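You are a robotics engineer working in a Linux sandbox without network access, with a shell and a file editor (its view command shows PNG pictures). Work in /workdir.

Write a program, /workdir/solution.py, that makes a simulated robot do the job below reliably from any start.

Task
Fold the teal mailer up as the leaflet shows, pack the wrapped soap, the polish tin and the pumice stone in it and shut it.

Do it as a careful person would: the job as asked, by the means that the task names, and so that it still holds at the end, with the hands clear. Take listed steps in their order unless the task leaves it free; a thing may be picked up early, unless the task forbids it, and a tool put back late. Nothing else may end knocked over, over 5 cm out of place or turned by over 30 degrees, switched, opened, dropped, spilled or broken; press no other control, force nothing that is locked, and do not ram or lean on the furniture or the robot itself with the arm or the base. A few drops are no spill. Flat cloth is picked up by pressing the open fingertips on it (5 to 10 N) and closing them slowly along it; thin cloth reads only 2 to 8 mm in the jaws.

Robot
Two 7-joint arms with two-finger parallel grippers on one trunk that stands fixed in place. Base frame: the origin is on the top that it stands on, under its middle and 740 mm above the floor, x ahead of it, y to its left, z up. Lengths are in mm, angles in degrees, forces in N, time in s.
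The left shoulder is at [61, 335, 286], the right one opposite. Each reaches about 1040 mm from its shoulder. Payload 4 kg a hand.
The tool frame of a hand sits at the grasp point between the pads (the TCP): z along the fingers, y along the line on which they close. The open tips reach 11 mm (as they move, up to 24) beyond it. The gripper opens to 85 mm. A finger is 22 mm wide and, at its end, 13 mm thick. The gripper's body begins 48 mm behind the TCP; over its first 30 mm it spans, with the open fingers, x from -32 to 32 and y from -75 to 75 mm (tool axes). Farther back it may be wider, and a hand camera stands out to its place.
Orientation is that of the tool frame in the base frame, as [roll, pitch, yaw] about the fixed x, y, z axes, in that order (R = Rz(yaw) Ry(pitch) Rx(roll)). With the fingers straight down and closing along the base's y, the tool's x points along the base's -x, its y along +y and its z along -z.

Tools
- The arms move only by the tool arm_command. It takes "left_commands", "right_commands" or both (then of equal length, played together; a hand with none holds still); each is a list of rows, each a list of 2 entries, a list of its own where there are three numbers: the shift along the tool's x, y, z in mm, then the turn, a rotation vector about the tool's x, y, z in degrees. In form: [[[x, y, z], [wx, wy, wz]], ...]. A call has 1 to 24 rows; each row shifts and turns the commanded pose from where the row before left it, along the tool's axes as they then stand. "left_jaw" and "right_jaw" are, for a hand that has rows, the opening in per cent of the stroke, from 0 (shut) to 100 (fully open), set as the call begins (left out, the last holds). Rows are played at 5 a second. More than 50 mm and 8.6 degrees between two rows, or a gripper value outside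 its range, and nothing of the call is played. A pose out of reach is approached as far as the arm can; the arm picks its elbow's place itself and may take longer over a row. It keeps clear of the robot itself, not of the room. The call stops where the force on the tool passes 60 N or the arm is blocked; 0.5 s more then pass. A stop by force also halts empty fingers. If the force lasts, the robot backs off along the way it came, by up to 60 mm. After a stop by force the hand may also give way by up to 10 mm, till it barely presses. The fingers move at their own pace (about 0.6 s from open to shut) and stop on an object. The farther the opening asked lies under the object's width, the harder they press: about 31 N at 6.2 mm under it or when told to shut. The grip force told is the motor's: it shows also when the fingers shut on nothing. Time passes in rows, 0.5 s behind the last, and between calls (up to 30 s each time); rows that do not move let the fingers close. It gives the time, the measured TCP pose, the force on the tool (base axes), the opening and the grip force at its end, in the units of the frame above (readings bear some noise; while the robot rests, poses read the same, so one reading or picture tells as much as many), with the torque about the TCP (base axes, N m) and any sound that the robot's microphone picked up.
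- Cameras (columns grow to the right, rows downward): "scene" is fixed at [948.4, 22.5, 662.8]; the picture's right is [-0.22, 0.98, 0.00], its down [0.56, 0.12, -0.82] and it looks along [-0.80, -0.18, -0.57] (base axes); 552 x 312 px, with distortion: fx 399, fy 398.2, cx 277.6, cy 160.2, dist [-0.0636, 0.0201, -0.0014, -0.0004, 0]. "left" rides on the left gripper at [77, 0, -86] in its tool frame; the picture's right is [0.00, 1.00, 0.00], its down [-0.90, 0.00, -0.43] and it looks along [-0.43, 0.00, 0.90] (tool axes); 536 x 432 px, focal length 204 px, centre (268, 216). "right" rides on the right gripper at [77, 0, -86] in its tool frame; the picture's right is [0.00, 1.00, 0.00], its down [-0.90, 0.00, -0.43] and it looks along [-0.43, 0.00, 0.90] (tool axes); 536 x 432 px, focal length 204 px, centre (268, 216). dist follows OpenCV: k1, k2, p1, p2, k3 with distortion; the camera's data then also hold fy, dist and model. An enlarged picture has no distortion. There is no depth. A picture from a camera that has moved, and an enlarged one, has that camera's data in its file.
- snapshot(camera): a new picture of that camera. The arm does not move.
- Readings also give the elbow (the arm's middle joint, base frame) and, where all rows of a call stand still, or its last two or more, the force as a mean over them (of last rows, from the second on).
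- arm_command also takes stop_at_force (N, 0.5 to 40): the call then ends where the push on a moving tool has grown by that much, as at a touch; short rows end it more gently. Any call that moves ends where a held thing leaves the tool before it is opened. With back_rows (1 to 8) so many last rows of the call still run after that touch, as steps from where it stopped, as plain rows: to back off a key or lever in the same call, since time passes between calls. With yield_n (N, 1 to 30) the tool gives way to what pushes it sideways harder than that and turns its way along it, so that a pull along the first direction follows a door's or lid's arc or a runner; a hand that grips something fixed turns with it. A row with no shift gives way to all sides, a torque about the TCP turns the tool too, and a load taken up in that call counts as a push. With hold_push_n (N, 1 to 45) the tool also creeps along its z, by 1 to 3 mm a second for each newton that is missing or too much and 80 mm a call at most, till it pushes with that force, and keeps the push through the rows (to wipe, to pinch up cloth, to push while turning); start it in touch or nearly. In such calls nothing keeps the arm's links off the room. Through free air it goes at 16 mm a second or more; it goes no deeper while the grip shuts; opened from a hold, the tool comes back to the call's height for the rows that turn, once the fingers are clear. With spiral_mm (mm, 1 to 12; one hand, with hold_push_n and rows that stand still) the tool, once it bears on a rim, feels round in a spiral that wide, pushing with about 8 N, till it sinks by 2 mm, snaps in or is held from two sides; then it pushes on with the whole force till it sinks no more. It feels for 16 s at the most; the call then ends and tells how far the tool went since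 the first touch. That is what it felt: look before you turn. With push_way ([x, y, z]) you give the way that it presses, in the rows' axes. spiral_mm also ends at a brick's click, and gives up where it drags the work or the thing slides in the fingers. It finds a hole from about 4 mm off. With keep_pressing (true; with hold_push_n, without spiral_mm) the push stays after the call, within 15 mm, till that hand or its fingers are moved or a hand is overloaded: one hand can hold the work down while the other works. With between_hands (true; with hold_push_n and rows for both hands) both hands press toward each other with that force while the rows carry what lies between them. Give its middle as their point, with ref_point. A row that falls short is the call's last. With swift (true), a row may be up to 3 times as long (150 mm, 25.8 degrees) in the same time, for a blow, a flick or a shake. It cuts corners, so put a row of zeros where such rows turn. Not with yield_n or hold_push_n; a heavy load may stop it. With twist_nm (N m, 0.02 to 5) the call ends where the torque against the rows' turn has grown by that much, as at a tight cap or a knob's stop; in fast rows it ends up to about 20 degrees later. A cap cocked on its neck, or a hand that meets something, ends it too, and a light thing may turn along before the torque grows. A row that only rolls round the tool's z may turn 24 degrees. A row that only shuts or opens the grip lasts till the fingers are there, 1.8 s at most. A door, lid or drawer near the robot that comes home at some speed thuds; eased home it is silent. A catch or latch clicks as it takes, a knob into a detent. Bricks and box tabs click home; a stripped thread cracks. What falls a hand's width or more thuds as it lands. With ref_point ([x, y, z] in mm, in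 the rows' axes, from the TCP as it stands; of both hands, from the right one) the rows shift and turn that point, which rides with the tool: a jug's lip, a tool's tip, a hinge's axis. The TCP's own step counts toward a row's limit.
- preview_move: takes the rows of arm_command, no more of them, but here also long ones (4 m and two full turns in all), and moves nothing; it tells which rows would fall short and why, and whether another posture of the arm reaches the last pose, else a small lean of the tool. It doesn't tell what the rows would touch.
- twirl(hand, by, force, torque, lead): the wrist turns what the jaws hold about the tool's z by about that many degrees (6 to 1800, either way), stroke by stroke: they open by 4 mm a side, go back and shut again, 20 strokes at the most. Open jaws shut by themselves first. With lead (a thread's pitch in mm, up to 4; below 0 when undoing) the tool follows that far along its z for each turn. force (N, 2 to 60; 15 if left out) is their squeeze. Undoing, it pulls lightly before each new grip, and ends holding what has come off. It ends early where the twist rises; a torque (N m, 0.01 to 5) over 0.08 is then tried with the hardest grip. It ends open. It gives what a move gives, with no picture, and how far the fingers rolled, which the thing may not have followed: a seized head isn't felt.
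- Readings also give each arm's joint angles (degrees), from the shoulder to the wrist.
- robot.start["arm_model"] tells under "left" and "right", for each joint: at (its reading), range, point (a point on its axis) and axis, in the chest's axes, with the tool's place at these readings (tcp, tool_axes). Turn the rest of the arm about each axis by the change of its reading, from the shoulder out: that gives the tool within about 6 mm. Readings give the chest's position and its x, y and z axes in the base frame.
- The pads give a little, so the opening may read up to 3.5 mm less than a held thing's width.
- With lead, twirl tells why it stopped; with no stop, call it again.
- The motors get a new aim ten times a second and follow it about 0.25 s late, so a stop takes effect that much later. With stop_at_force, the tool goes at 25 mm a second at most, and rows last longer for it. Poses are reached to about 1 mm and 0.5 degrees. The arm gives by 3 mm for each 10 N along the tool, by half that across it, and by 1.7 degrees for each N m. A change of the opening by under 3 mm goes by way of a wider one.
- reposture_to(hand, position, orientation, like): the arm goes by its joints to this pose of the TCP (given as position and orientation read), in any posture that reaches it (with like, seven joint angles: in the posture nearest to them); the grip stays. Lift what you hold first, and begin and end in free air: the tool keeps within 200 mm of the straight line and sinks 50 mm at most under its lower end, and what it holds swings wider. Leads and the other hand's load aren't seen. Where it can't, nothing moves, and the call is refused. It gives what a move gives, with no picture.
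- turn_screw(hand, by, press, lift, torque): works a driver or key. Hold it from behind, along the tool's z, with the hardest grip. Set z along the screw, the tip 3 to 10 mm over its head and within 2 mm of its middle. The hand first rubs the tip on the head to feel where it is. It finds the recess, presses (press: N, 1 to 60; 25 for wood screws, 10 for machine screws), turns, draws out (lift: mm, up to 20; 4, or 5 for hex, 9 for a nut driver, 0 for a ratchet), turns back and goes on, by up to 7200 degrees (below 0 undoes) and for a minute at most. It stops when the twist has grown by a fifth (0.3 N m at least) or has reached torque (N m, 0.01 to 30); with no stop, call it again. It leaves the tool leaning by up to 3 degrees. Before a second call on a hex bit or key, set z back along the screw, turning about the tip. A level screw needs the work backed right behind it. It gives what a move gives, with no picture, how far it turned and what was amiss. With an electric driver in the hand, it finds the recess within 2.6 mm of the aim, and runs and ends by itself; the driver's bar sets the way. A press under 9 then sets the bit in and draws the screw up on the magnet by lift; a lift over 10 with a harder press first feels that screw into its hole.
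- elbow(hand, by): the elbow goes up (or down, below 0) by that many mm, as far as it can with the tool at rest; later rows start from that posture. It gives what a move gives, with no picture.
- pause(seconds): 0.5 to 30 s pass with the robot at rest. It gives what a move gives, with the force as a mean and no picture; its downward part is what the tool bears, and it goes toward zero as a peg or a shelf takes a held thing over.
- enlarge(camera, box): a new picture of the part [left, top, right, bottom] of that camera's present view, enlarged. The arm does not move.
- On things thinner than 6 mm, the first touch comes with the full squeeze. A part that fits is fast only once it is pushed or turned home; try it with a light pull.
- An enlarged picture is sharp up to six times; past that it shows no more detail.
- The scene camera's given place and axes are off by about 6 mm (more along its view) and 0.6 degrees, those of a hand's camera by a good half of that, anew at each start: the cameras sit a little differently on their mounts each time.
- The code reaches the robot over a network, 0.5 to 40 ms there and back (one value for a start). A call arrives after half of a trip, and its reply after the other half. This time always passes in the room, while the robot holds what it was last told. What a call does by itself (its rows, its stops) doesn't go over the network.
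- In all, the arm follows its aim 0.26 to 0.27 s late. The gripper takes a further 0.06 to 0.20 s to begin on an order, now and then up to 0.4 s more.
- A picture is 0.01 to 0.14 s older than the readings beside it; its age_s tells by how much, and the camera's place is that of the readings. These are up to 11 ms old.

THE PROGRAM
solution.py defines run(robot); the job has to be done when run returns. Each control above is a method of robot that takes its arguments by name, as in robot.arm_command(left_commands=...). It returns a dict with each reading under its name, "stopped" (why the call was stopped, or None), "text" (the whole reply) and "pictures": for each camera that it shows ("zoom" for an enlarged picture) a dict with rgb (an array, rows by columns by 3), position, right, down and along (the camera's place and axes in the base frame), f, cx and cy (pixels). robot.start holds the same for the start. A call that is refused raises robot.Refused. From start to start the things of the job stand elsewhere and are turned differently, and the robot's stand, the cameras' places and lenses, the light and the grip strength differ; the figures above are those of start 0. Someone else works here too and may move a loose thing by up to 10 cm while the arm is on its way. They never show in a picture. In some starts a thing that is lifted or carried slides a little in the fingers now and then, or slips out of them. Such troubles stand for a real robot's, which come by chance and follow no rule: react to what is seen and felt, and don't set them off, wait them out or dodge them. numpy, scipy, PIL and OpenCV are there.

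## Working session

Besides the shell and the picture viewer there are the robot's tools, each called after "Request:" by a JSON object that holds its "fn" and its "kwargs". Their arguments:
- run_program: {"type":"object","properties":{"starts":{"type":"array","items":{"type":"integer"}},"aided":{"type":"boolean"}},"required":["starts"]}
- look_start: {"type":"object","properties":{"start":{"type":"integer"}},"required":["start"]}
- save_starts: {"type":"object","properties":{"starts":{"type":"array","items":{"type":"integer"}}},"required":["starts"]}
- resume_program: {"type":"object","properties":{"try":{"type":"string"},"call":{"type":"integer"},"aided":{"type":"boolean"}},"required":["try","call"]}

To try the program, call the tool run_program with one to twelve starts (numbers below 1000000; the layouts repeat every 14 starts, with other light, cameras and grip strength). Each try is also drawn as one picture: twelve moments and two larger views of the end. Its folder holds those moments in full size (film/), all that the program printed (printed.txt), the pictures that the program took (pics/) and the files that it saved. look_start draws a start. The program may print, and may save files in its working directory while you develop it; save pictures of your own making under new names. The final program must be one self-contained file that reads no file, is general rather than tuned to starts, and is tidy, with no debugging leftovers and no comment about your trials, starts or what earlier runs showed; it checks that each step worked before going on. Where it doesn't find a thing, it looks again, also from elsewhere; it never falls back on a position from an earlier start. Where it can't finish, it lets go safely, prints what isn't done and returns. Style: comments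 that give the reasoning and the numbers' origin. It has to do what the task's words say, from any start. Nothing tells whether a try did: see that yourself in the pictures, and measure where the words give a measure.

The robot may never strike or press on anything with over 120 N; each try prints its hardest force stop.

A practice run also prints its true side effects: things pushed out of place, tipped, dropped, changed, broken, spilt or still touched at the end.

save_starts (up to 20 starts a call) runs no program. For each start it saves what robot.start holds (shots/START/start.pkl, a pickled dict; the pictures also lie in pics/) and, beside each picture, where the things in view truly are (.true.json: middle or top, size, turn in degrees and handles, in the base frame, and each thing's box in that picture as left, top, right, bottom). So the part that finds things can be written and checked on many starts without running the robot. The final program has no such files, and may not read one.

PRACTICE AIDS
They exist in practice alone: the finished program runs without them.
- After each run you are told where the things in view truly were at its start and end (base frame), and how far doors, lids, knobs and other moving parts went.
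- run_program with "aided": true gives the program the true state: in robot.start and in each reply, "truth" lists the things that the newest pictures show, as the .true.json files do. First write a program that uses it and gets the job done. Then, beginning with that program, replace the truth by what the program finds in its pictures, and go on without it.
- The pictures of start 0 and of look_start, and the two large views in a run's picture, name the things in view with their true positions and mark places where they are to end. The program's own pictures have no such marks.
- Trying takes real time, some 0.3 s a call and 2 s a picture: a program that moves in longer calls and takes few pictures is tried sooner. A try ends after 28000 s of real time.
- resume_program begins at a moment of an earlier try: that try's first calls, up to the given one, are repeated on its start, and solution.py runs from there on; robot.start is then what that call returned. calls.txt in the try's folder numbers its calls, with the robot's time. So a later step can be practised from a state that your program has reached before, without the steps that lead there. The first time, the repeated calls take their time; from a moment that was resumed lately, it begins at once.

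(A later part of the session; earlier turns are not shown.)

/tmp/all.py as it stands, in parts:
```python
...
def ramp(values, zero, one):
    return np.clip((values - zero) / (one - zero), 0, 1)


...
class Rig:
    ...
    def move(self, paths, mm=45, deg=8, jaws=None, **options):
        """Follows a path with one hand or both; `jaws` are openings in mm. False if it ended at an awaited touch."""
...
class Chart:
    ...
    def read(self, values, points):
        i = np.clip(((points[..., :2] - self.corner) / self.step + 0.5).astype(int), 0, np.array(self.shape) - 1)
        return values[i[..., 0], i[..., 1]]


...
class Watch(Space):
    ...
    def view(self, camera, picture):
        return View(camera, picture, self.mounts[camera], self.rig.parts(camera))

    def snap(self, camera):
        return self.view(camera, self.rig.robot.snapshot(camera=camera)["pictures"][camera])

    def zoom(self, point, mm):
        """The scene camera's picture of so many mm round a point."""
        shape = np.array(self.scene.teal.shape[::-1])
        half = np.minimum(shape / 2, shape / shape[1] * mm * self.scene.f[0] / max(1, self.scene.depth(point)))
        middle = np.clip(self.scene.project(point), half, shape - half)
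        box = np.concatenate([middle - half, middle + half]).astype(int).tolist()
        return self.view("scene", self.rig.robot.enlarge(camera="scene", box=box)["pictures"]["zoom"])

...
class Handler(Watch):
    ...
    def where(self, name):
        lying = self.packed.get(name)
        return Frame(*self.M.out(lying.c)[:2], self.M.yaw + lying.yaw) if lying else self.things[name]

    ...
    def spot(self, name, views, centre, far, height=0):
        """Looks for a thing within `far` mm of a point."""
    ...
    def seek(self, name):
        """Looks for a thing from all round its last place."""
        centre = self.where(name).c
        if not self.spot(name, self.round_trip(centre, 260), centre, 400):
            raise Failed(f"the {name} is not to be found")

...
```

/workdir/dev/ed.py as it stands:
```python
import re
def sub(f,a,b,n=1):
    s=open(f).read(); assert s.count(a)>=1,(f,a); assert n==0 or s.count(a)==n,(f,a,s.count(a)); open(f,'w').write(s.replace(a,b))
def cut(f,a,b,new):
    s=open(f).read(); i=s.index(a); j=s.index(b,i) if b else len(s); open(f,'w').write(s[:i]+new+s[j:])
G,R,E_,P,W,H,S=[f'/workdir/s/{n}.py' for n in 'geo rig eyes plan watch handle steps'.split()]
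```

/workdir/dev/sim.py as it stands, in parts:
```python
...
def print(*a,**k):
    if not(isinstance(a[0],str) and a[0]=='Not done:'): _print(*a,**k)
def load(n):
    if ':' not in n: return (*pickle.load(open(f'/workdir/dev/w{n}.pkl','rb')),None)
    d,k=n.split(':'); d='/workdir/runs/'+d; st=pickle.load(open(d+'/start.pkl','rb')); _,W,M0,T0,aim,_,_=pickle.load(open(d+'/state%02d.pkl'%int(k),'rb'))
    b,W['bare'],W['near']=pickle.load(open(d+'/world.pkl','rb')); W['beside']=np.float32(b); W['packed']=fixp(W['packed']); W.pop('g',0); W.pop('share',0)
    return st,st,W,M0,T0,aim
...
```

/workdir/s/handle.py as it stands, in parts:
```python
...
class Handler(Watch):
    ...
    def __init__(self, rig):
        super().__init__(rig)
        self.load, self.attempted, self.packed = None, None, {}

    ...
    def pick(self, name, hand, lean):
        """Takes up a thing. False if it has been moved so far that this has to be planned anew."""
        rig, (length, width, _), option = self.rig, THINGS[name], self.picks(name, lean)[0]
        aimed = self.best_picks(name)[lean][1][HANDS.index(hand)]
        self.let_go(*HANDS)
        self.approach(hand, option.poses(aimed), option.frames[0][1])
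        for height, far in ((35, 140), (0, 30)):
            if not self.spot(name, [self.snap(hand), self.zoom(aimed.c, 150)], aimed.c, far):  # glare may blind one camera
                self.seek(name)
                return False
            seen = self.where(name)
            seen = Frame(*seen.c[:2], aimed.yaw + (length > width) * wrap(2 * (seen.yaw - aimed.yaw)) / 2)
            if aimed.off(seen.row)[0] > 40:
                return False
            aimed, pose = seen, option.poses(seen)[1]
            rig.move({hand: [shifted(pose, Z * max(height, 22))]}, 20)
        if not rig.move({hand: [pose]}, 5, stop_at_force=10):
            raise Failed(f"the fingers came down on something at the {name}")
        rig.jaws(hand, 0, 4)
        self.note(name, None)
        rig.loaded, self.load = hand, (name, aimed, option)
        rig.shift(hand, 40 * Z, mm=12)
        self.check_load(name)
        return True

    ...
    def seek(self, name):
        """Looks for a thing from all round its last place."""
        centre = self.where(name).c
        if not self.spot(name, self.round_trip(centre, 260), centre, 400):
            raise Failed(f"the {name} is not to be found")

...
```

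```bash
cd /workdir; cat s/eyes.py s/watch.py
```

```text
# ------------------------------------------------------------------- seeing
class Chart:
    """A grid on the bench."""

    def __init__(self, centre, half, step):
        self.step, self.corner = step, np.array(centre[:2], float) - half
        self.shape = tuple((np.full(2, 2) * half / step + 1).astype(int))
        self.xy = np.stack(np.indices(self.shape), -1) * step + self.corner

    def read(self, values, points):
        i = np.clip(((points[..., :2] - self.corner) / self.step + 0.5).astype(int), 0, np.array(self.shape) - 1)
        return values[i[..., 0], i[..., 1]]


BENCH = Chart((250, 0), (500, 850), 4)  # all that the hands reach


def paint(mask, outlines):
    for corners in outlines:
        if len(corners) > 2:
            cv2.fillConvexPoly(mask, cv2.convexHull(np.clip(8 * corners, -1e5, 1e5).astype(np.int32)), 1, shift=3)
    return mask


def sample(image, pixels):
    """Values at rows of pixels; 0 outside the picture."""
    return cv2.remap(image, np.float32(pixels), None, cv2.INTER_LINEAR) if len(pixels) else np.zeros(pixels.shape[:-1])


class View:
    """A picture. `mount` is how its camera sits other than told: three shifts (mm) and three turns (degrees)."""

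    def __init__(self, camera, picture, mount, robot_parts):
        self.camera, self.mount = camera, mount
        self.position = np.array(picture["position"], float)
        self.axes = np.array([picture["right"], picture["down"], picture["along"]], float)
        self.f = np.array([picture["f"], picture.get("fy") or picture["f"]])
        self.centre = np.array([picture["cx"], picture["cy"]])
        self.rgb = np.array(picture["rgb"], np.float32)
        if picture.get("dist") is not None:
            lens = np.array([[self.f[0], 0, self.centre[0]], [0, self.f[1], self.centre[1]], [0, 0, 1]])
            self.rgb = cv2.undistort(self.rgb, lens, np.array(picture["dist"], float))
        r, g, b = np.moveaxis(cv2.GaussianBlur(self.rgb, (0, 0), 0.7), -1, 0)
        # (g - r) / (g + r) is 0.2 and more on the card, also in shade, and below 0.05 on bench, floor and robot.
        self.green = g - r
        self.teal = (g - r > 0.1 * (g + r) + 2) & (abs(b - g) < 0.17 * g + 3)
        self.tint = np.dstack([np.log((r + 8) / (g + 8)), np.log((b + 8) / (g + 8))])
        robot = paint(np.zeros(g.shape, np.uint8), [self.project(p[self.depth(p) > 15]) for p in robot_parts])
        self.open = np.float32(cv2.dilate(robot, np.ones((9, 9), np.uint8)) == 0)
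        self.open[[0, -1]] = self.open[:, [0, -1]] = 0
        self.vote = np.where(self.teal, 1, -self.open)

    def depth(self, points):
        return (points - self.position) @ self.axes[2]

    def project(self, points):
        d = ((points - self.position) @ self.axes.T - self.mount[:3]) @ Rotation.from_rotvec(self.mount[3:], True).as_matrix()
        return d[..., :2] / np.maximum(d[..., 2:], 1) * self.f + self.centre

    def shadow(self, corners):
        """Which pixels the panels cover."""
        return paint(np.zeros(self.teal.shape, np.uint8), np.split(self.project(np.vstack(corners)), np.cumsum([len(c) for c in corners])))

    def edges(self, rim, corners, reach):
        """Looks for the card's outline up to `reach` mm beside where the model has it.

        Gives the rim points that should show, on which face of the card, the way out in the picture, the
        size of a pixel in mm, and the pixels where the outline is (nan where none was found)."""
        pixels, depth, covered = self.project(rim), self.depth(rim[:, 0]), np.float32(self.shadow(corners))
        out = (pixels[:, 2] - pixels[:, 0])[:, ::-1] * (1, -1)
        out /= size(out)[:, None] + 1e-9
        out *= np.where(sample(covered, pixels[:, :1] + 4 * out[:, None]) < sample(covered, pixels[:, :1] - 4 * out[:, None]), 1, -1)
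        face = (((pixels[:, 1] - pixels[:, 0]) * out).sum(1) > 0).astype(int)
        at = pixels[np.arange(len(rim)), face]
        probes = at[:, None] + np.array([[-3], [2.5], [6]]) * out[:, None]
        index = np.flatnonzero((abs(sample(covered, probes) - (1, 0, 0)).sum(1) < 0.2)
                               & (sample(self.open, probes)[:, 1] > 0.9) & (depth > 40))
        at, out, pixel = at[index], out[index], depth[index] / self.f[0]
        steps = np.arange(-45, 45.1, 0.5)
        line = at[:, None] + steps[:, None] * out[:, None]
        drop = -ndimage.gaussian_filter1d(sample(self.green, line), 2, axis=1, order=1)
        teal, other_stuff = sample(self.vote, line) > 0, sample(self.vote, line) < 0
        away = abs(steps) / np.maximum(2.5, reach / pixel)[:, None]
        score = drop * np.roll(teal, 6, 1) * np.roll(other_stuff, -6, 1) * np.maximum(0, 1 - away ** 2) ** 0.2
        peak = drop * (abs(steps - steps[score.argmax(1), None]) < 1.1)
        peak = np.maximum(0, peak - 0.8 * peak.max(1, keepdims=True)) + 1e-9
        found = at + out * (peak @ steps / peak.sum(1))[:, None]
        found[score.max(1) < 1] = np.nan
        return index, face[index], out, pixel, found


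def shape_of(M, folds):
    """The card's rim points (lower face, upper face, a step along the rim) and its panels' corners, in the base frame."""
    return M.out(np.vstack(folded(RIMS, folds))), [M.out(corners) for corners in folded(CORNERS, folds)]


def search(views, centre, folds, far, turns):
    """The places within `far` mm where the card would lie on most teal, best first."""
    points, chart = card(folds)[::11], Chart(centre, far, 12)
    found = []
    for yaw in turns:
        spots = points @ rot(Z, yaw).T + lifted(chart.xy.reshape(-1, 1, 2), 0)
        score = sum(sample(view.vote, view.project(spots)).mean(1) for view in views)
        found.append((score.max(), Frame(*chart.xy.reshape(-1, 2)[score.argmax()], yaw)))
    return [M for _, M in sorted(found, key=lambda f: -f[0])]


def fit(views, M, folds, doubt, loose=None, mounts=()):
    """Draws the model's outline onto the outline in the pictures.

    `doubt` (mm) and `loose` (degrees for each fold) say how far it may be off; `mounts` are cameras
    to calibrate, each with its tolerances. Gives place, folds and the share of the outline that fits."""
    loose = loose or {}
    first = np.concatenate([[*M.c[:2], M.yaw], [folds.get(name, 0) for name in loose], *[m for m, _ in mounts]])
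    sigma = np.concatenate([[doubt, doubt, doubt / 2], list(loose.values()), *[s for _, s in mounts]])

    def take(x):
        for i, (mount, _) in enumerate(mounts):
            mount[:] = x[3 + len(loose) + 6 * i:][:6]
        return Frame(*x[:3]), {**folds, **dict(zip(loose, x[3:]))}

    def misses(rim, matches):
        return np.concatenate([((view.project(rim[i, face]) - found) * out).sum(1) * pixel
                               for view, (i, face, out, pixel, found) in zip(views, matches)])

    x = first.copy()
    for reach in np.geomspace(max(3 * doubt, 1.5 * max([0, *loose.values()]), 6), 3, 7):
        rim, corners = shape_of(*take(x))
        matches = [view.edges(rim, corners, reach) for view in views]
        miss = misses(rim, matches)
        slopes = np.column_stack([misses(shape_of(*take(x + 0.05 * d))[0], matches) - miss for d in np.eye(len(x))]) / 0.05
        good = np.isfinite(miss)
        # Neighbouring rim points err together, so that each counts like one of 3 mm or 2 pixels.
        noise = np.hypot(3, 2 * np.concatenate([m[3] for m in matches]))[good]
        step = np.zeros(len(x))
        for _ in range(5):
            weight = 1 / noise ** 2 / (1 + ((miss[good] + slopes[good] @ step) / (reach / 2.5)) ** 2)
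            weighted = slopes[good].T * weight
            step = np.linalg.solve(weighted @ slopes[good] + np.diag(sigma ** -2), (first - x) / sigma ** 2 - weighted @ miss[good])
        x += step
    return *take(x), float((abs(miss[good]) < 2.5).sum() / (len(miss) + 10))


def mismatch(views, M, folds):
    """The area (cm2, the mean of the views) where model and teal differ."""
    corners = [M.out(corners) for corners in folded(CORNERS, folds)]
    return np.mean([view.open[view.shadow(corners) != view.teal].sum() * (view.depth(M.c) / view.f[0]) ** 2 for view in views]) / 100


def likeliest(views, M, folds, states, reluctance=0):
    """The folds with that one of some changes which explains the teal best; a large change has to explain more."""
    def cost(state):
        change = sum(abs(angle - folds.get(name, 0)) for name, angle in state.items())
        return mismatch(views, M, {**folds, **state}) + change / 100 + reluctance * bool(state)
    return {**folds, **min(states, key=cost)}


def bench_tint(views, M):
    """The colour that one camera gives the bench: the commonest one round the flat blank."""
    colours = []
    for view in views:
        beside = ndimage.distance_transform_edt(view.shadow(shape_of(M, {})[1]) == 0) * view.depth(M.c) / view.f[0]
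        colours.append(view.tint[(beside > 10) & (beside < 50) & (view.vote < 0)])
    colours = np.vstack(colours)
    tint = np.median(colours, 0)
    for _ in range(3):
        tint = np.median(colours[size(colours - tint) < 0.08], 0)
    return tint


def blend(views, images, chart, z):
    """The mean of images on a level plane, the sharper ones counting more, and where any shows it with under 5 mm a pixel."""
    total, count, points = 0, 0, lifted(chart.xy, z)
    for view, image in zip(views, images):
        pixels, sharpness = view.project(points), view.position[2] * view.f[0] / ((points - view.position) ** 2).sum(2)
        weight = (sample(view.open, pixels) > 0.99) * sharpness ** 2
        total, count = total + weight[..., None] * np.atleast_3d(sample(np.float32(image), pixels)), count + weight
    seen = count > 0.2 ** 2
    return *np.moveaxis(total, 2, 0) / np.where(seen, count, np.inf), seen


def bench_layout(views, tints, M):
    """The bench's near edge (outward normal, distance), and the cells of BENCH that are bare and that are taken."""
    # Shade leaves the bench's tint within 0.04; the neighbours' boards and the room's floor are 0.15 off.
    strange, seen = blend(views, [ramp(size(view.tint - tints[view.camera]), 0.04, 0.12) for view in views], BENCH, 0)
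    blank = paint(np.zeros(BENCH.shape, np.uint8), [(c[:, :2] - BENCH.corner)[:, ::-1] / BENCH.step for c in shape_of(M, {})[1]])
    blank = ndimage.binary_dilation(blank, iterations=3)
    near = seen & ~blank & (size(BENCH.xy - M.c[:2]) < 550)
    places, gain, lines = BENCH.xy[near] - M.c[:2], strange[near] - 0.5, []
    for angle in np.arange(0, 360, 0.5):  # the longest line with bench on this side and other colours beyond
        normal = heading(angle)
        profile = np.cumsum(np.bincount(np.maximum(places @ normal[:2], 0).astype(int), gain, 400)[:400])
        step = (profile[60:] + profile[:-60] - 2 * profile[30:-30]) * (2 - normal @ M.R @ V)
        lines.append((step.max(), normal, M.c @ normal + 30 + step.argmax()))
    _, normal, distance = max(lines, key=lambda line: line[0])
    distance -= 4  # the bench's front face has the colour of its top
    on_bench = BENCH.xy @ normal[:2] < distance - 10
    return normal, distance, on_bench & (blank | seen & (strange < 0.5)), on_bench & ~blank & (strange > 0.7)


# length, width, and the height at which a thing's colour gives its middle from any side; all are 18 mm tall
THINGS = {"wrapped soap": (88, 50, 9), "polish tin": (54, 54, 14), "pumice stone": (80, 36, 10)}


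def likeness(view, name, tints, boxed=False):
    """How much each pixel looks like a thing (cream, blue, or speckled grey), and how much it speaks against an outline of it.

    Glare can wash out these colours, but not the card's: in the mailer, whatever is not teal counts too."""
    red, blue = np.moveaxis(view.tint - tints[view.camera], -1, 0)
    yellowish = ramp(blue, -0.06, -0.14)  # like the soap, and the neighbours' wooden boards
    if name == "wrapped soap":
        like = yellowish * ramp(red + 0.2 * blue, 0.08, 0.03) * ~view.teal
    elif name == "polish tin":
        like = ramp(blue, 0.22, 0.34) * ramp(red, -0.1, -0.2)
    else:
        light = cv2.GaussianBlur(np.log(view.rgb.sum(2) + 30), (0, 0), 0.6)
        speckle = cv2.medianBlur(abs(light - cv2.medianBlur(light, 5)), 5)
        like = ramp(speckle, 0.006, 0.018) * ramp(np.hypot(red, blue), 0.16, 0.1)
    like = np.maximum(like, 0.7 * boxed * ~view.teal)
    return np.dstack([like, np.maximum(like, 0.5 * yellowish)])


def footprint(name, xy):
    """Distance from a thing's outline, for points in its own frame; below 0 inside."""
    length, width, _ = THINGS[name]
    if length == width:
        return size(xy[..., :2]) - width / 2
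    over = abs(xy[..., :2]) - (length / 2, width / 2)
    return size(np.maximum(over, 0)) + np.minimum(over.max(-1), 0)


def outline(name):
    """Points round a thing, in its own frame."""
    length, width, _ = THINGS[name]
    if length == width:
        return np.array([heading(angle)[:2] for angle in range(0, 360, 20)]) * width / 2
    return along_outline(np.array([(-1, -1), (1, -1), (1, 1), (-1, 1)]) * (length / 2, width / 2), 15)


def find(views, looks, name, chart, allowed, above=0):
    """Where a thing's shape is most filled with its look and least ringed by it or by wood. Gives place and score (1 at best)."""
    turns = np.arange(0, 180, 10) if THINGS[name][0] > THINGS[name][1] else np.zeros(1)
    for ring_from in (4, 0):  # first the right spot, then the exact place
        like, unlike, seen = blend(views, looks, chart, THINGS[name][2] + above)
        window, best = Chart((0, 0), 64, chart.step), (-np.inf,)
        barred = 1.0 * ~BENCH.read(allowed, chart.xy)
        for yaw in turns:
            beside, score = footprint(name, window.xy @ rot(Z, yaw)[:2, :2]), -barred
            inside = ramp(beside / chart.step, 0.5, -0.5)
            for image, part in ((like, inside), (-unlike, (1 - inside) * (beside > ring_from - 1) * (beside < ring_from + 14))):
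                total, shown = (cv2.filter2D(np.float32(a), -1, part / part.sum(), borderType=cv2.BORDER_CONSTANT) for a in (image, seen))
                score = score + total / np.maximum(shown, 0.6)
            best = max(best, (score.max(), *chart.xy.reshape(-1, 2)[score.argmax()], yaw))
        chart, turns = Chart(best[1:3], 76, 1), best[3] + (np.arange(-8, 8.1, 1) if len(turns) > 1 else turns)
    return Frame(*best[1:]), best[0]


# ------------------------------------------------------------------ looking
class Watch(Space):
    """Keeps what is known of the mailer and the goods up to date."""

    def __init__(self, rig):
        super().__init__(rig)
        self.mounts, self.tints, self.views = {camera: np.zeros(6) for camera in (*HANDS, "scene")}, {}, []
        self.scene, self.near, self.locked = self.view("scene", rig.robot.start["pictures"]["scene"]), None, set()

    def view(self, camera, picture):
        return View(camera, picture, self.mounts[camera], self.rig.parts(camera))

    def snap(self, camera):
        return self.view(camera, self.rig.robot.snapshot(camera=camera)["pictures"][camera])

    def zoom(self, point, mm):
        """The scene camera's picture of so many mm round a point."""
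        shape = np.array(self.scene.teal.shape[::-1])
        half = np.minimum(shape / 2, shape / shape[1] * mm * self.scene.f[0] / max(1, self.scene.depth(point)))
        middle = np.clip(self.scene.project(point), half, shape - half)
        box = np.concatenate([middle - half, middle + half]).astype(int).tolist()
        return self.view("scene", self.rig.robot.enlarge(camera="scene", box=box)["pictures"]["zoom"])

    def peer(self, hand, target, turn, height):
        """A picture of a point, from as near as the hand gets to that side of it (0 is the far one)."""
        azimuth = bearing(target - self.rig.shoulder[hand]) + turn
        ideal = Frame(*(target + heading(azimuth) * (height - 130) / 2)[:2], azimuth)
        places = ideal.row + table(range(-300, 301, 30), range(-300, 301, 30), (-20, 0, 20))
        costs = ideal.off(places) / 200
        best = Frame(*places[(costs + self.rate(Option([((Z * height, tool(0)), 85, {})]), places)[HANDS.index(hand)]).argmin()])
        self.make_way(other(hand), [best.pose((Z * height, tool(0)))])
        self.go_to_best(hand, places, height, costs)
        return self.snap(hand)

    def round_trip(self, target, height):
        """Pictures of a point from three sides by each hand, and from the scene camera."""
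        views = []
        for hand, turn in itertools.product(HANDS, (80, 0, -80)):
            with contextlib.suppress(Failed):
                views.append(self.peer(hand, target, turn * (1 if hand == "left" else -1), height + abs(turn) * 0.7))
        return views + [self.snap("scene")]

    def survey(self):
        """Finds the blank, calibrates the cameras on it, and charts the bench and the goods."""
        def most_teal():
            teal = ndimage.uniform_filter(blend(self.views, [view.teal for view in self.views], BENCH, 0)[0], 260 // BENCH.step)
            teal[BENCH.xy[..., 0] < 60] = 0  # the leaflet, which is teal too, stands behind the mast
            return lifted(BENCH.xy.reshape(-1, 2)[teal.argmax()] if teal.max() > 0.1 else (300, 0), 0)

        self.views += [self.snap(camera) for camera in self.mounts]
        self.rig.unwind()
        self.views += self.round_trip(most_teal(), 205)
        # The cameras' tolerances are the robot's data: along the view they are worse.
        mounts = [(mount, np.array([6, 6, 10, 0.6, 0.6, 0.6]) * (1 if camera == "scene" else 0.6)) for camera, mount in self.mounts.items()]
        M, _, share = fit(self.views[-7:], search(self.views[-7:], most_teal(), {}, 130, range(0, 360, 10))[0], {}, 12, mounts=mounts)
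        if share < 0.7:
            self.views = []
            raise Failed("the flat blank was not found")
        self.M = M
        self.tints = {camera: bench_tint([view for view in self.views if view.camera == camera], M) for camera in self.mounts}
        self.normal, self.edge, self.bare, taken = bench_layout(self.views, self.tints, M)
        # The goods lie within reach of the blank. The leaflets stand in a row, 482 mm from the edge.
        self.near = (size(BENCH.xy - M.c[:2]) < 560) & (self.depth(BENCH.xy) > 15) & (self.depth(BENCH.xy) < 465)
        for name in THINGS:
            self.note(name, find(self.views, [likeness(view, name, self.tints) for view in self.views], name, BENCH, self.near)[0])
            its = footprint(name, self.things[name].inv(lifted(BENCH.xy, 0))) < 24
            taken, self.bare = taken & ~its, self.bare | its
        # A neighbour's board reaches to the back of the bench, also where the arms hide it.
        along = ((BENCH.xy @ np.cross(Z, self.normal)[:2] + 1200) / 6).astype(int)
        taken = ndimage.binary_opening(taken) & (self.depth(BENCH.xy) < 450)
        taken |= (np.bincount(along.ravel(), taken.ravel()) > 20)[along] & (self.depth(BENCH.xy) > 0)
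        for name in ("boards", "rods"):
            self.mark(name, ndimage.distance_transform_edt(~taken) * BENCH.step - 2)
        self.mark("leaflets", 482 - self.depth(BENCH.xy))
        self.bare &= ~taken

    def look(self, *hands, states=({},)):
        """Fits the mailer to new pictures. `states` are the folds that it may have by now, the expected ones first."""
        self.views = [self.snap(hand) for hand in hands] + [self.zoom(self.M.out((0, 40, 30)), 250)]
        self.rig.trail.update({hand: [self.rig.aim[hand]] for hand in hands})
        expected = {**self.folds, **states[0]}

        def fitted(M, doubt):
            folds = likeliest(self.views, M, expected, states)
            return fit(self.views, M, folds, doubt, {name: 4 for name in folds if name not in self.locked})

        (M, folds, share), loose = fitted(self.M, 4), not any(self.grips.values())
        if share < 0.65 and loose:  # it may have been moved, by up to 100 mm
            elsewhere = fitted(search(self.views, self.M.c, expected, 132, self.M.yaw + np.arange(-40, 41, 8))[0], 8)
            M, folds, share = elsewhere if elsewhere[2] > share + 0.1 else (M, folds, share)
        if self.M.off(M.row)[0] > 8:  # the folds were judged from the wrong place
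            M, folds, share = fitted(M, 3)
        self.share = share
        if share < (0.5 if loose else 0.35):
            raise Failed("the mailer is not to be made out")
        self.M, self.folds = M, folds

    def reassess(self):
        """After a failure the mailer may lie elsewhere, and any flap may stand at any angle. Looks from all round."""
        views, folds, angles = self.round_trip(self.M.out((0, 40, 0)), 260), self.folds, range(-35, 106, 7)
        changes = [[{"back": a, "lid": b} for a in angles[5:] for b in angles], [{"front": a} for a in angles[5:]], [{"tuck": a} for a in angles]]
        for s in (1, -1):
            changes.append([{("outer", s): a, ("top", s): b, ("inner", s): b} for a in angles[5:-2] for b in angles[5:-2:2]])
            changes += [[{(flap, s): a} for a in angles] for flap in ("wing", "back ear", "front ear")]
        guess = search(views, self.M.c, folds, 132, self.M.yaw + np.arange(-40, 41, 8))[0]
        M = min((fit(views, frame, folds, 8)[0] for frame in (self.M, guess)), key=lambda frame: mismatch(views, frame, folds))
        for count in (2, len(changes)):  # the large panels first
            for states in changes[:count]:
                if not self.locked & set(states[0]):
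                    folds = likeliest(views, M, folds, [{}, *states], 1)
            M, folds, share = fit(views, M, folds, 6, {name: 5 for name in folds if name not in self.locked})
        self.share = share
        if share > 0.4:
            self.views, self.M, self.folds = views, M, folds
```

```bash
cd /workdir; awk '/^===/{k=$2} k==14' runs/080_start54/log.txt | head -44 | cut -c1-130; ls runs/080_start54/pics | wc -l; sed -n '493,520p' runs/080_start54/calls.txt | cut -c1-100
```

```text
=== 14 pack the polish tin call 492 t 644 cpu 43
   plan 0.41 at [235.7 -24.4 105.4] stay right [lea=(0, 0) tur=-90] hold [None] 0.0s
494 650s travel L[712,-291,232] F[0,0,0] w58.5 dM=[-2, -7],-0.4    
495 652s travel L[828,-181,251] F[0,0,-1] w58.5 dM=[-2, -7],-0.4    
496 elbow left [-63, 29, 21, 76, -10, 76, 69] 
498 653s travel L[827,-181,251] F[0,-1,0] w58.5 dM=[-2, -7],-0.4    
499 elbow left [-63, 29, 21, 76, -10, 76, 69] 
501 660s travel R[228,84,124] F[0,0,1] w71.0 dM=[-2, -7],-0.4    
502 661s travel R[264,148,111] F[0,0,1] w71.0 dM=[-2, -7],-0.4    
503 elbow right [85, 40, -15, 86, 12, 56, 106] 
505 663s travel R[264,147,102] F[-1,0,0] w71.0 dM=[-2, -7],-0.4    
506 elbow right [85, 41, -15, 86, 12, 55, 106] 
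511 668s travel R[3,-193,256] F[1,0,0] w71.0 dM=[-2, -7],-0.4    
512 elbow right [53, 29, 14, 75, -7, 76, 66] 
514 674s travel L[191,41,291] F[0,0,0] w58.5 dM=[-2, -7],-0.4    
515 675s travel L[203,75,296] F[0,0,0] w58.5 dM=[-2, -7],-0.4    
516 elbow left [44, -18, -19, 118, -6, 79, -37] 
518 677s travel L[202,74,295] F[-1,1,0] w58.5 dM=[-2, -7],-0.4    
519 678s settle L[205,75,297] F[0,0,0] w58.5 dM=[-2, -7],-0.4    
520 elbow left [44, -18, -19, 118, -6, 79, -37] 
524 682s travel L[200,151,242] F[1,0,1] w58.5 dM=[-2, -7],-0.4    
525 elbow left [66, -12, -23, 125, -5, 67, 18] 
529 685s travel L[237,126,298] F[0,1,0] w58.5 dM=[-2, -7],-0.4    
532 691s travel L[317,-193,273] F[0,0,0] w58.5 dM=[-2, -7],-0.4    
533 695s travel L[829,-184,251] F[1,1,0] w58.5 dM=[-2, -7],-0.4    
534 elbow left [-68, 29, 12, 74, -6, 77, -55] 
536 699s travel L[830,-185,252] F[1,0,0] w58.5 dM=[-2, -7],-0.4    
537 699s settle L[828,-181,251] F[0,0,-1] w58.5 dM=[-2, -7],-0.4    
538 elbow left [-68, 29, 12, 75, -6, 76, -55] 
541 704s travel R[234,62,301] F[0,0,1] w71.0 dM=[-2, -7],-0.4    
542 elbow right [92, 29, 15, 66, -7, 85, -65] 
545 708s travel R[242,158,304] F[0,-1,-1] w71.0 dM=[-2, -7],-0.4    
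547 710s travel R[242,157,243] F[-1,-1,0] w71.0 dM=[-2, -7],-0.4    
551 712s travel R[291,206,301] F[0,-1,0] w71.0 dM=[-2, -7],-0.4    
   see polish tin [ 23. 193.   0.] true [24.0, 193.0, 9.0] -35.0
   plan 0.41 at [235.7 -24.4 105.4] stay right [lea=(0, 0) tur=-90] hold [None] 0.0s
557 716s travel R[265,147,101] F[0,-1,0] w71.0 dM=[-2, -7],-0.4    
558 716s settle R[266,147,104] F[1,0,0] w71.0 dM=[-2, -7],-0.4    
559 elbow right [84, 41, -16, 85, 12, 56, 106] 
564 720s travel R[4,-193,259] F[0,0,0] w71.0 dM=[-2, -7],-0.4    
565 721s settle R[4,-193,253] F[0,0,0] w71.0 dM=[-2, -7],-0.4    
566 elbow right [53, 29, 13, 75, -6, 77, 65] 
568 728s travel L[180,4,289] F[0,0,0] w58.5 dM=[-2, -7],-0.4    
569 729s travel L[205,80,294] F[1,-1,0] w58.5 dM=[-2, -7],-0.4    
826
493 645.0 s preview_move
494 650.3 s arm_command
495 651.7 s arm_command
496 652.5 s elbow
497 652.5 s preview_move
498 653.3 s arm_command
499 654.1 s elbow
500 654.2 s preview_move
501 660.5 s arm_command
502 661.4 s arm_command
503 662.3 s elbow
504 662.3 s preview_move
505 663.0 s arm_command
506 663.9 s elbow
507 663.9 s snapshot
508 663.9 s enlarge
509 664.0 s preview_move
510 664.0 s preview_move
511 668.1 s arm_command
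512 669.0 s elbow
513 669.0 s preview_move
514 674.5 s arm_command
515 675.3 s arm_command
516 676.6 s elbow
517 676.6 s preview_move
518 677.4 s arm_command
519 678.1 s arm_command
520 679.0 s elbow
```

```bash
cd /workdir; ls runs/080_start54/pics | grep png | sed -n '88,104p' | tr '\n' ' '; python3 - <<'E'
import pickle,cv2,numpy as np
L=pickle.load(open('runs/080_start54/look0978.pkl','rb'))
print([(a,b) for a,b,*_ in L['raw']][:12])
E
cat dev/v.py | head -30
```

```text
1363_zoom.png 1376_left.png 1382_left.png 1386_left.png 1399_right.png 1404_right.png 1409_right.png 1410_scene.png 1415_right.png 1416_zoom.png 1429_left.png 1435_left.png 1439_left.png 143_right.png 144_zoom.png 1452_right.png 1457_right.png [(945, 'left'), (951, 'left'), (956, 'left'), (967, 'right'), (972, 'right'), (977, 'right'), (978, 'scene')]
import sys; A=sys.argv[1:]; __name__='x'; exec(open('/workdir/dev/lk.py').read())
rows=[]
for n in A[1:]:
    L=load(A[0],int(n)); ims=[]
    for v in L.views[-4:]:
        im=np.uint8(v.rgb*(0.6+0.4*v.open[...,None])).copy()
        cs_,_=cv2.findContours(np.uint8(v.teal),cv2.RETR_LIST,cv2.CHAIN_APPROX_NONE); cv2.drawContours(im,cs_,-1,(255,0,0),1)
        for c in shape_of(L.M,L.folds)[1]: cv2.polylines(im,[np.int32(v.project(c[:len(c)//2]))],True,(255,255,0),1)
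        ims.append(cv2.resize(im,None,fx=432/im.shape[0],fy=432/im.shape[0]))
    rows.append(np.hstack(ims))
W=max(r.shape[1] for r in rows); cv2.imwrite('/tmp/v.png',np.vstack([np.pad(r,((0,0),(0,W-r.shape[1]),(0,0))) for r in rows])[...,::-1])
```

```bash
cd /workdir; ls runs/080_start54/pics/5[0-2]*.png; python3 - <<'E'
import cv2,numpy as np,glob
f=sorted(glob.glob('runs/080_start54/pics/50[6-9]_*.png'))
ims=[cv2.imread(x) for x in f]; ims=[cv2.resize(i,None,fx=432/i.shape[0],fy=432/i.shape[0]) for i in ims]
cv2.imwrite('/tmp/v.png',np.hstack(ims))
E
```

```text
runs/080_start54/pics/501_right.png
runs/080_start54/pics/502_zoom.png
runs/080_start54/pics/504_right.png
runs/080_start54/pics/505_zoom.png
runs/080_start54/pics/514_right.png
runs/080_start54/pics/515_zoom.png
runs/080_start54/pics/521_right.png
runs/080_start54/pics/522_zoom.pngTraceback (most recent call last):
  File "<stdin>", line 4, in <module>
    return _nx.concatenate(arrs, 1, dtype=dtype, casting=casting)
           ~~~~~~~~~~~~~~~^^^^^^^^^^^^^^^^^^^^^^^^^^^^^^^^^^^^^^^
ValueError: need at least one array to concatenate
```

View /tmp/v.png

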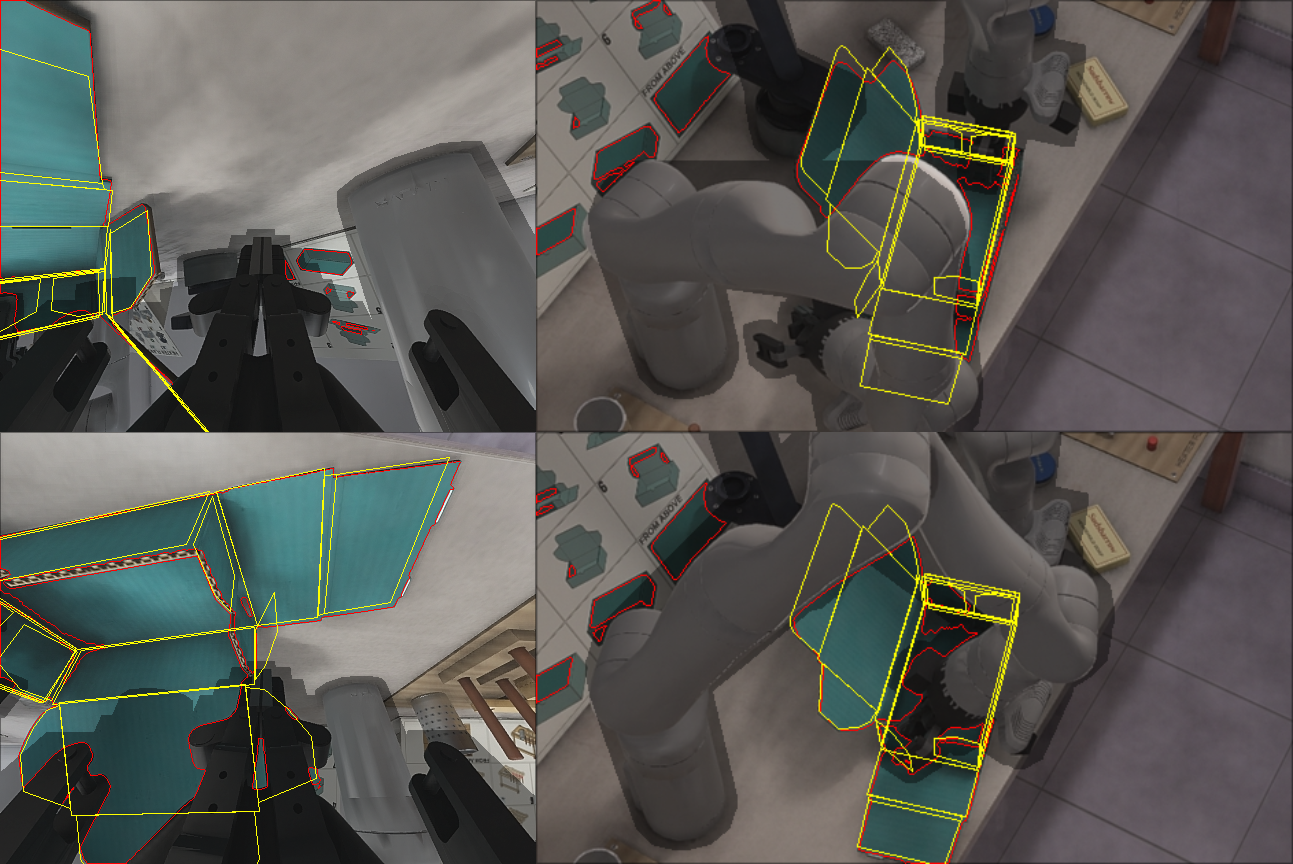

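```bash
cd /workdir; python3 - <<'E'
import cv2,numpy as np,glob
f=['runs/080_start54/pics/1415_right.png','runs/080_start54/pics/1416_zoom.png']
ims=[cv2.imread(x) for x in f]; ims=[cv2.resize(i,None,fx=432/i.shape[0],fy=432/i.shape[0]) for i in ims]
cv2.imwrite('/tmp/v.png',np.hstack(ims))
L=np.log
im=cv2.GaussianBlur(cv2.imread(f[0]).astype(np.float32),(0,0),0.7)
import pickle; T=pickle.load(open('runs/080_start54/look0978.pkl','rb'))['tints']; print(T)
b,g,r=np.moveaxis(im,-1,0); red=L((r+8)/(g+8))-T['right'][0]; blue=L((b+8)/(g+8))-T['right'][1]
for y in range(190,300,12): print(y,[(int(100*red[y,x]),int(100*blue[y,x])) for x in range(220,320,14)])
E
```

```text
{'left': array([ 0.06433409, -0.02566016], dtype=float32), 'right': array([ 0.05861445, -0.04618851], dtype=float32), 'scene': array([ 0.02293023, -0.01575517], dtype=float32)}
190 [(0, -1), (-1, 0), (-8, 13), (-7, 11), (-5, 4), (-2, 4), (-1, -1), (0, -2)]
202 [(0, -1), (-1, -1), (-7, 8), (-7, 12), (-6, 7), (-4, 7), (0, -1), (0, -2)]
214 [(0, -1), (0, -1), (-14, 23), (-11, 18), (-9, 15), (0, -1), (0, -1), (1, -2)]
226 [(0, -1), (0, -1), (0, -1), (0, 0), (-1, -1), (0, -1), (0, -1), (1, -2)]
238 [(0, -2), (0, -1), (0, -2), (0, -1), (0, -1), (0, -1), (0, -2), (1, -2)]
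250 [(-2, 0), (-1, 0), (0, -2), (0, 0), (0, -2), (0, -1), (0, -2), (-1, 0)]
262 [(-2, 0), (-2, 0), (-2, -1), (-2, 0), (-2, -1), (2, -2), (0, -2), (-1, 2)]
274 [(0, -2), (0, -1), (-1, 0), (-2, 0), (-2, 0), (0, -2), (0, -2), (-2, 1)]
286 [(0, -2), (0, -2), (0, -2), (0, -2), (0, -3), (0, -2), (1, -2), (-2, 1)]
298 [(0, -2), (0, -2), (0, -2), (1, -2), (0, -2), (0, -2), (0, -2), (-3, 3)]
```

View /tmp/v.png

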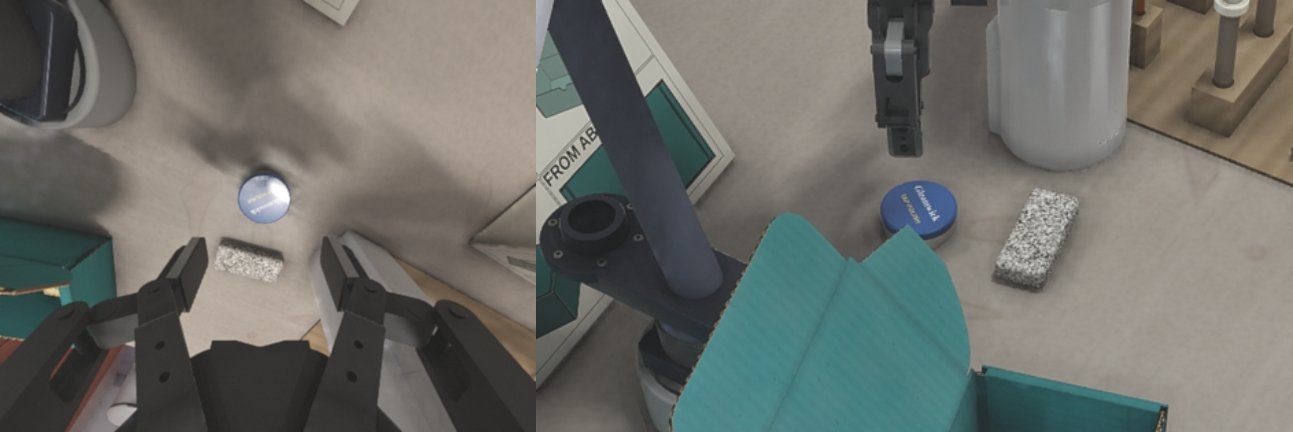

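```bash
cd /workdir; python3 - <<'E'
exec(open('dev/ed.py').read())
sub(E_,'''        like = ramp(blue, 0.22, 0.34) * ramp(red, -0.1, -0.2)
''','''        glaring = ramp(blue, 0.05, 0.11) * ramp(red, -0.02, -0.06) * ~view.teal
        like = np.maximum(ramp(blue, 0.22, 0.34) * ramp(red, -0.1, -0.2), 0.7 * glaring)
''')
sub(H,'''            if not self.spot(name, [self.snap(hand), self.zoom(aimed.c, 150)], aimed.c, far):  # glare may blind one camera
                self.seek(name)
                return False
''','''            views = [self.snap(hand), self.zoom(aimed.c, 150)]  # glare may blind the hand's camera
            if not any(self.spot(name, some, aimed.c, far) for some in (views, views[1:])) and self.sought != name:
                self.seek(name)
                return False
''')
sub(H,'''        if not rig.move({hand: [pose]}, 5, stop_at_force=10):
''','''        self.sought = None
        if not rig.move({hand: [pose]}, 5, stop_at_force=10):
''')
sub(H,'''        centre = self.where(name).c
''','''        centre, self.sought = self.where(name).c, name
''')
sub(H,"self.load, self.attempted, self.packed = None, None, {}","self.load, self.sought, self.attempted, self.packed = None, None, None, {}")
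E
awk '/^===/{k=$2} k==12' runs/080_start56/log.txt | grep -v elbow | head -50 | cut -c1-170
```

```text
=== 12 pack the wrapped soap call 559 t 767 cpu 73
   plan 1.01 at [282.  -40.2 120.2] stay right [lea=(0, 0) tur=-90] hold [None] 0.0s
560 769s let_go L[101,1,24] F[0,0,0] w44.2 dM=[1, -1],0.8 rwt=81   
561 770s let_go L[101,-1,85] F[-1,0,-1] w44.2 dM=[1, -1],0.8    
563 774s travel L[432,-364,247] F[0,-1,0] w44.2 dM=[1, -1],0.8    
565 reposture_to left [-24, 11, 7, 102, -2, 67, 2] 
567 783s travel L[431,-364,248] F[0,0,0] w44.2 dM=[1, -1],0.8    
569 788s travel R[198,-68,176] F[0,1,0] w67.1 dM=[1, -1],0.8    
570 790s travel R[290,-37,176] F[0,-1,0] w67.1 dM=[1, -1],0.8    
573 793s travel R[291,-38,105] F[0,-1,0] w67.1 dM=[1, -1],0.8    
574 794s settle R[290,-39,103] F[0,0,0] w67.1 dM=[1, -1],0.8    
   see wrapped soap [168. 227.  45.] true [166.0, 224.0, 9.0] 45.0
578 796s pick R[286,-36,42] F[0,-1,0] w67.1 dM=[1, -1],0.8    
   see wrapped soap [171. 255.  47.] true [187.0, 274.0, 9.0] 45.0
581 798s pick R[309,-52,30] F[0,0,0] w67.1 dM=[1, -1],0.8    
582 800s pick R[310,-52,9] F[1,0,2] w67.1 dM=[1, -1],0.8    
583 802s pick R[310,-52,5] F[0,0,0] w51.0 dM=[1, -1],0.8    
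584 803s pick R[311,-52,46] F[1,0,-1] w51.0 dM=[1, -1],0.8    
587 804s travel L[431,-364,248] F[0,0,-1] w44.2 dM=[1, -1],0.8    
589 810s travel R[92,-25,110] F[0,0,0] w51.0 dM=[1, -1],0.8    
590 812s travel R[25,5,110] F[0,-1,-1] w51.0 dM=[1, -1],0.8    
593 814s travel R[25,5,96] F[-1,0,0] w51.0 dM=[0, 0],0.8,tilt4    
   look#596 [280.3 -40.3 121.1] dM=[-1, -2],-0.1,tilt4 share 0.70 bw=81/84 l=-32/-32 0.1s
   slid [-0. -0. -0.] true [-34. -22. -17.] 1
597 816s lay_in R[25,6,96] F[1,0,0] w51.0 dM=[-1, -2],-0.1,tilt5    
598 819s set_down R[25,5,44] F[0,1,-1] w50.6 dM=[1, 10],-0.1,tilt24   STOP stopped in row 7 (right hand): the force on the tool changed by as much as was asked; the comma
FAILED the wrapped soap comes down on something
599 820s withdraw L[424,-372,248] F[1,-1,0] w44.2 dM=[0, 11],-0.1,tilt25    
600 823s withdraw R[24,6,105] F[0,0,0] w50.6 dM=[0, 11],-1.1,tilt31    
603 824s travel L[424,-372,248] F[-1,-1,-1] w44.2 dM=[0, 11],-1.1,tilt31    
605 829s travel R[237,-57,109] F[0,0,-1] w49.9 dM=[7, -3],1.9    
606 831s travel R[310,-57,111] F[0,1,0] w49.9 dM=[7, -3],1.9    
609 833s travel R[310,-58,101] F[0,-1,-1] w49.9 dM=[7, -3],1.9    
610 837s set_down R[310,-58,16] F[0,1,-1] w49.9 dM=[7, -3],1.9    
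611 838s set_down R[310,-59,7] F[-1,0,3] w49.9 dM=[7, -3],1.9    
612 840s set_down R[310,-58,7] F[0,0,0] w58.1 dM=[7, -3],1.9    
613 842s put R[309,-59,103] F[1,0,0] w58.1 dM=[7, -3],1.9    
615 847s travel R[-133,-115,221] F[-1,0,0] w58.1 dM=[7, -3],1.9    
616 850s travel R[-324,22,251] F[-1,-1,0] w58.1 dM=[7, -3],1.9    
619 853s travel R[-325,21,251] F[-1,0,0] w58.1 dM=[7, -3],1.9    
623 858s travel L[-25,-49,294] F[0,0,0] w44.2 dM=[7, -3],1.9    
628 862s travel L[-65,46,239] F[0,0,0] w44.2 dM=[7, -3],1.9    
633 867s travel L[-7,133,294] F[1,0,-1] w44.2 dM=[7, -3],1.9    
638 871s travel L[162,-256,248] F[-1,-1,0] w44.2 dM=[7, -3],1.9    
639 873s settle L[166,-260,248] F[0,0,-1] w44.2 dM=[7, -3],1.9    
642 875s travel R[-77,-13,297] F[0,-1,0] w58.1 dM=[7, -3],1.9    
647 880s travel R[27,-18,241] F[0,0,0] w58.1 dM=[7, -3],1.9    
651 882s travel R[91,66,299] F[1,0,0] w58.1 dM=[7, -3],1.9    
652 883s settle R[90,62,297] F[1,1,0] w58.1 dM=[7, -3],1.9    
   look#655 [277.2 -33.7 122.7] dM=[0, -2],0.3 share 0.73 bw=84/83 l=-32/-32 3.0s
```

```bash
cd /workdir && ls && wc -l s/*.py && cat b && cat mk
```

```text
__pycache__
b
backup
dev
lg
mk
mont.py
pics
runs
s
shots
simall
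sm
sm2
solution.py
src
start0
x
   258 s/eyes.py
   277 s/geo.py
   363 s/handle.py
   340 s/plan.py
   218 s/rig.py
   536 s/steps.py
   116 s/watch.py
  2108 total
#!/bin/bash
# b [RESUME_DIR STEP [STOP]] : dev build
cd /workdir
if [ -n "$2" ] && [ "$1" != "-" ]; then d=$(ls -d runs/$1_start* | head -1); [ -d "runs/$1" ] && d=runs/$1; echo "RESUME=('$d',$2); STOP=${3:-99}" > /tmp/cfg.py; python3 -c "
import pickle;print('$d call',pickle.load(open('$d/state%02d.pkl'%$2,'rb'))[0])"; else echo "STOP=${2:-99}" > /tmp/cfg.py; fi
./mk s/geo.py s/rig.py s/eyes.py s/plan.py s/watch.py s/handle.py s/steps.py dev/dbg.py /tmp/cfg.py dev/tail.py
#!/bin/bash
cat "$@" > solution.py && python3 -m py_compile solution.py && echo built
```

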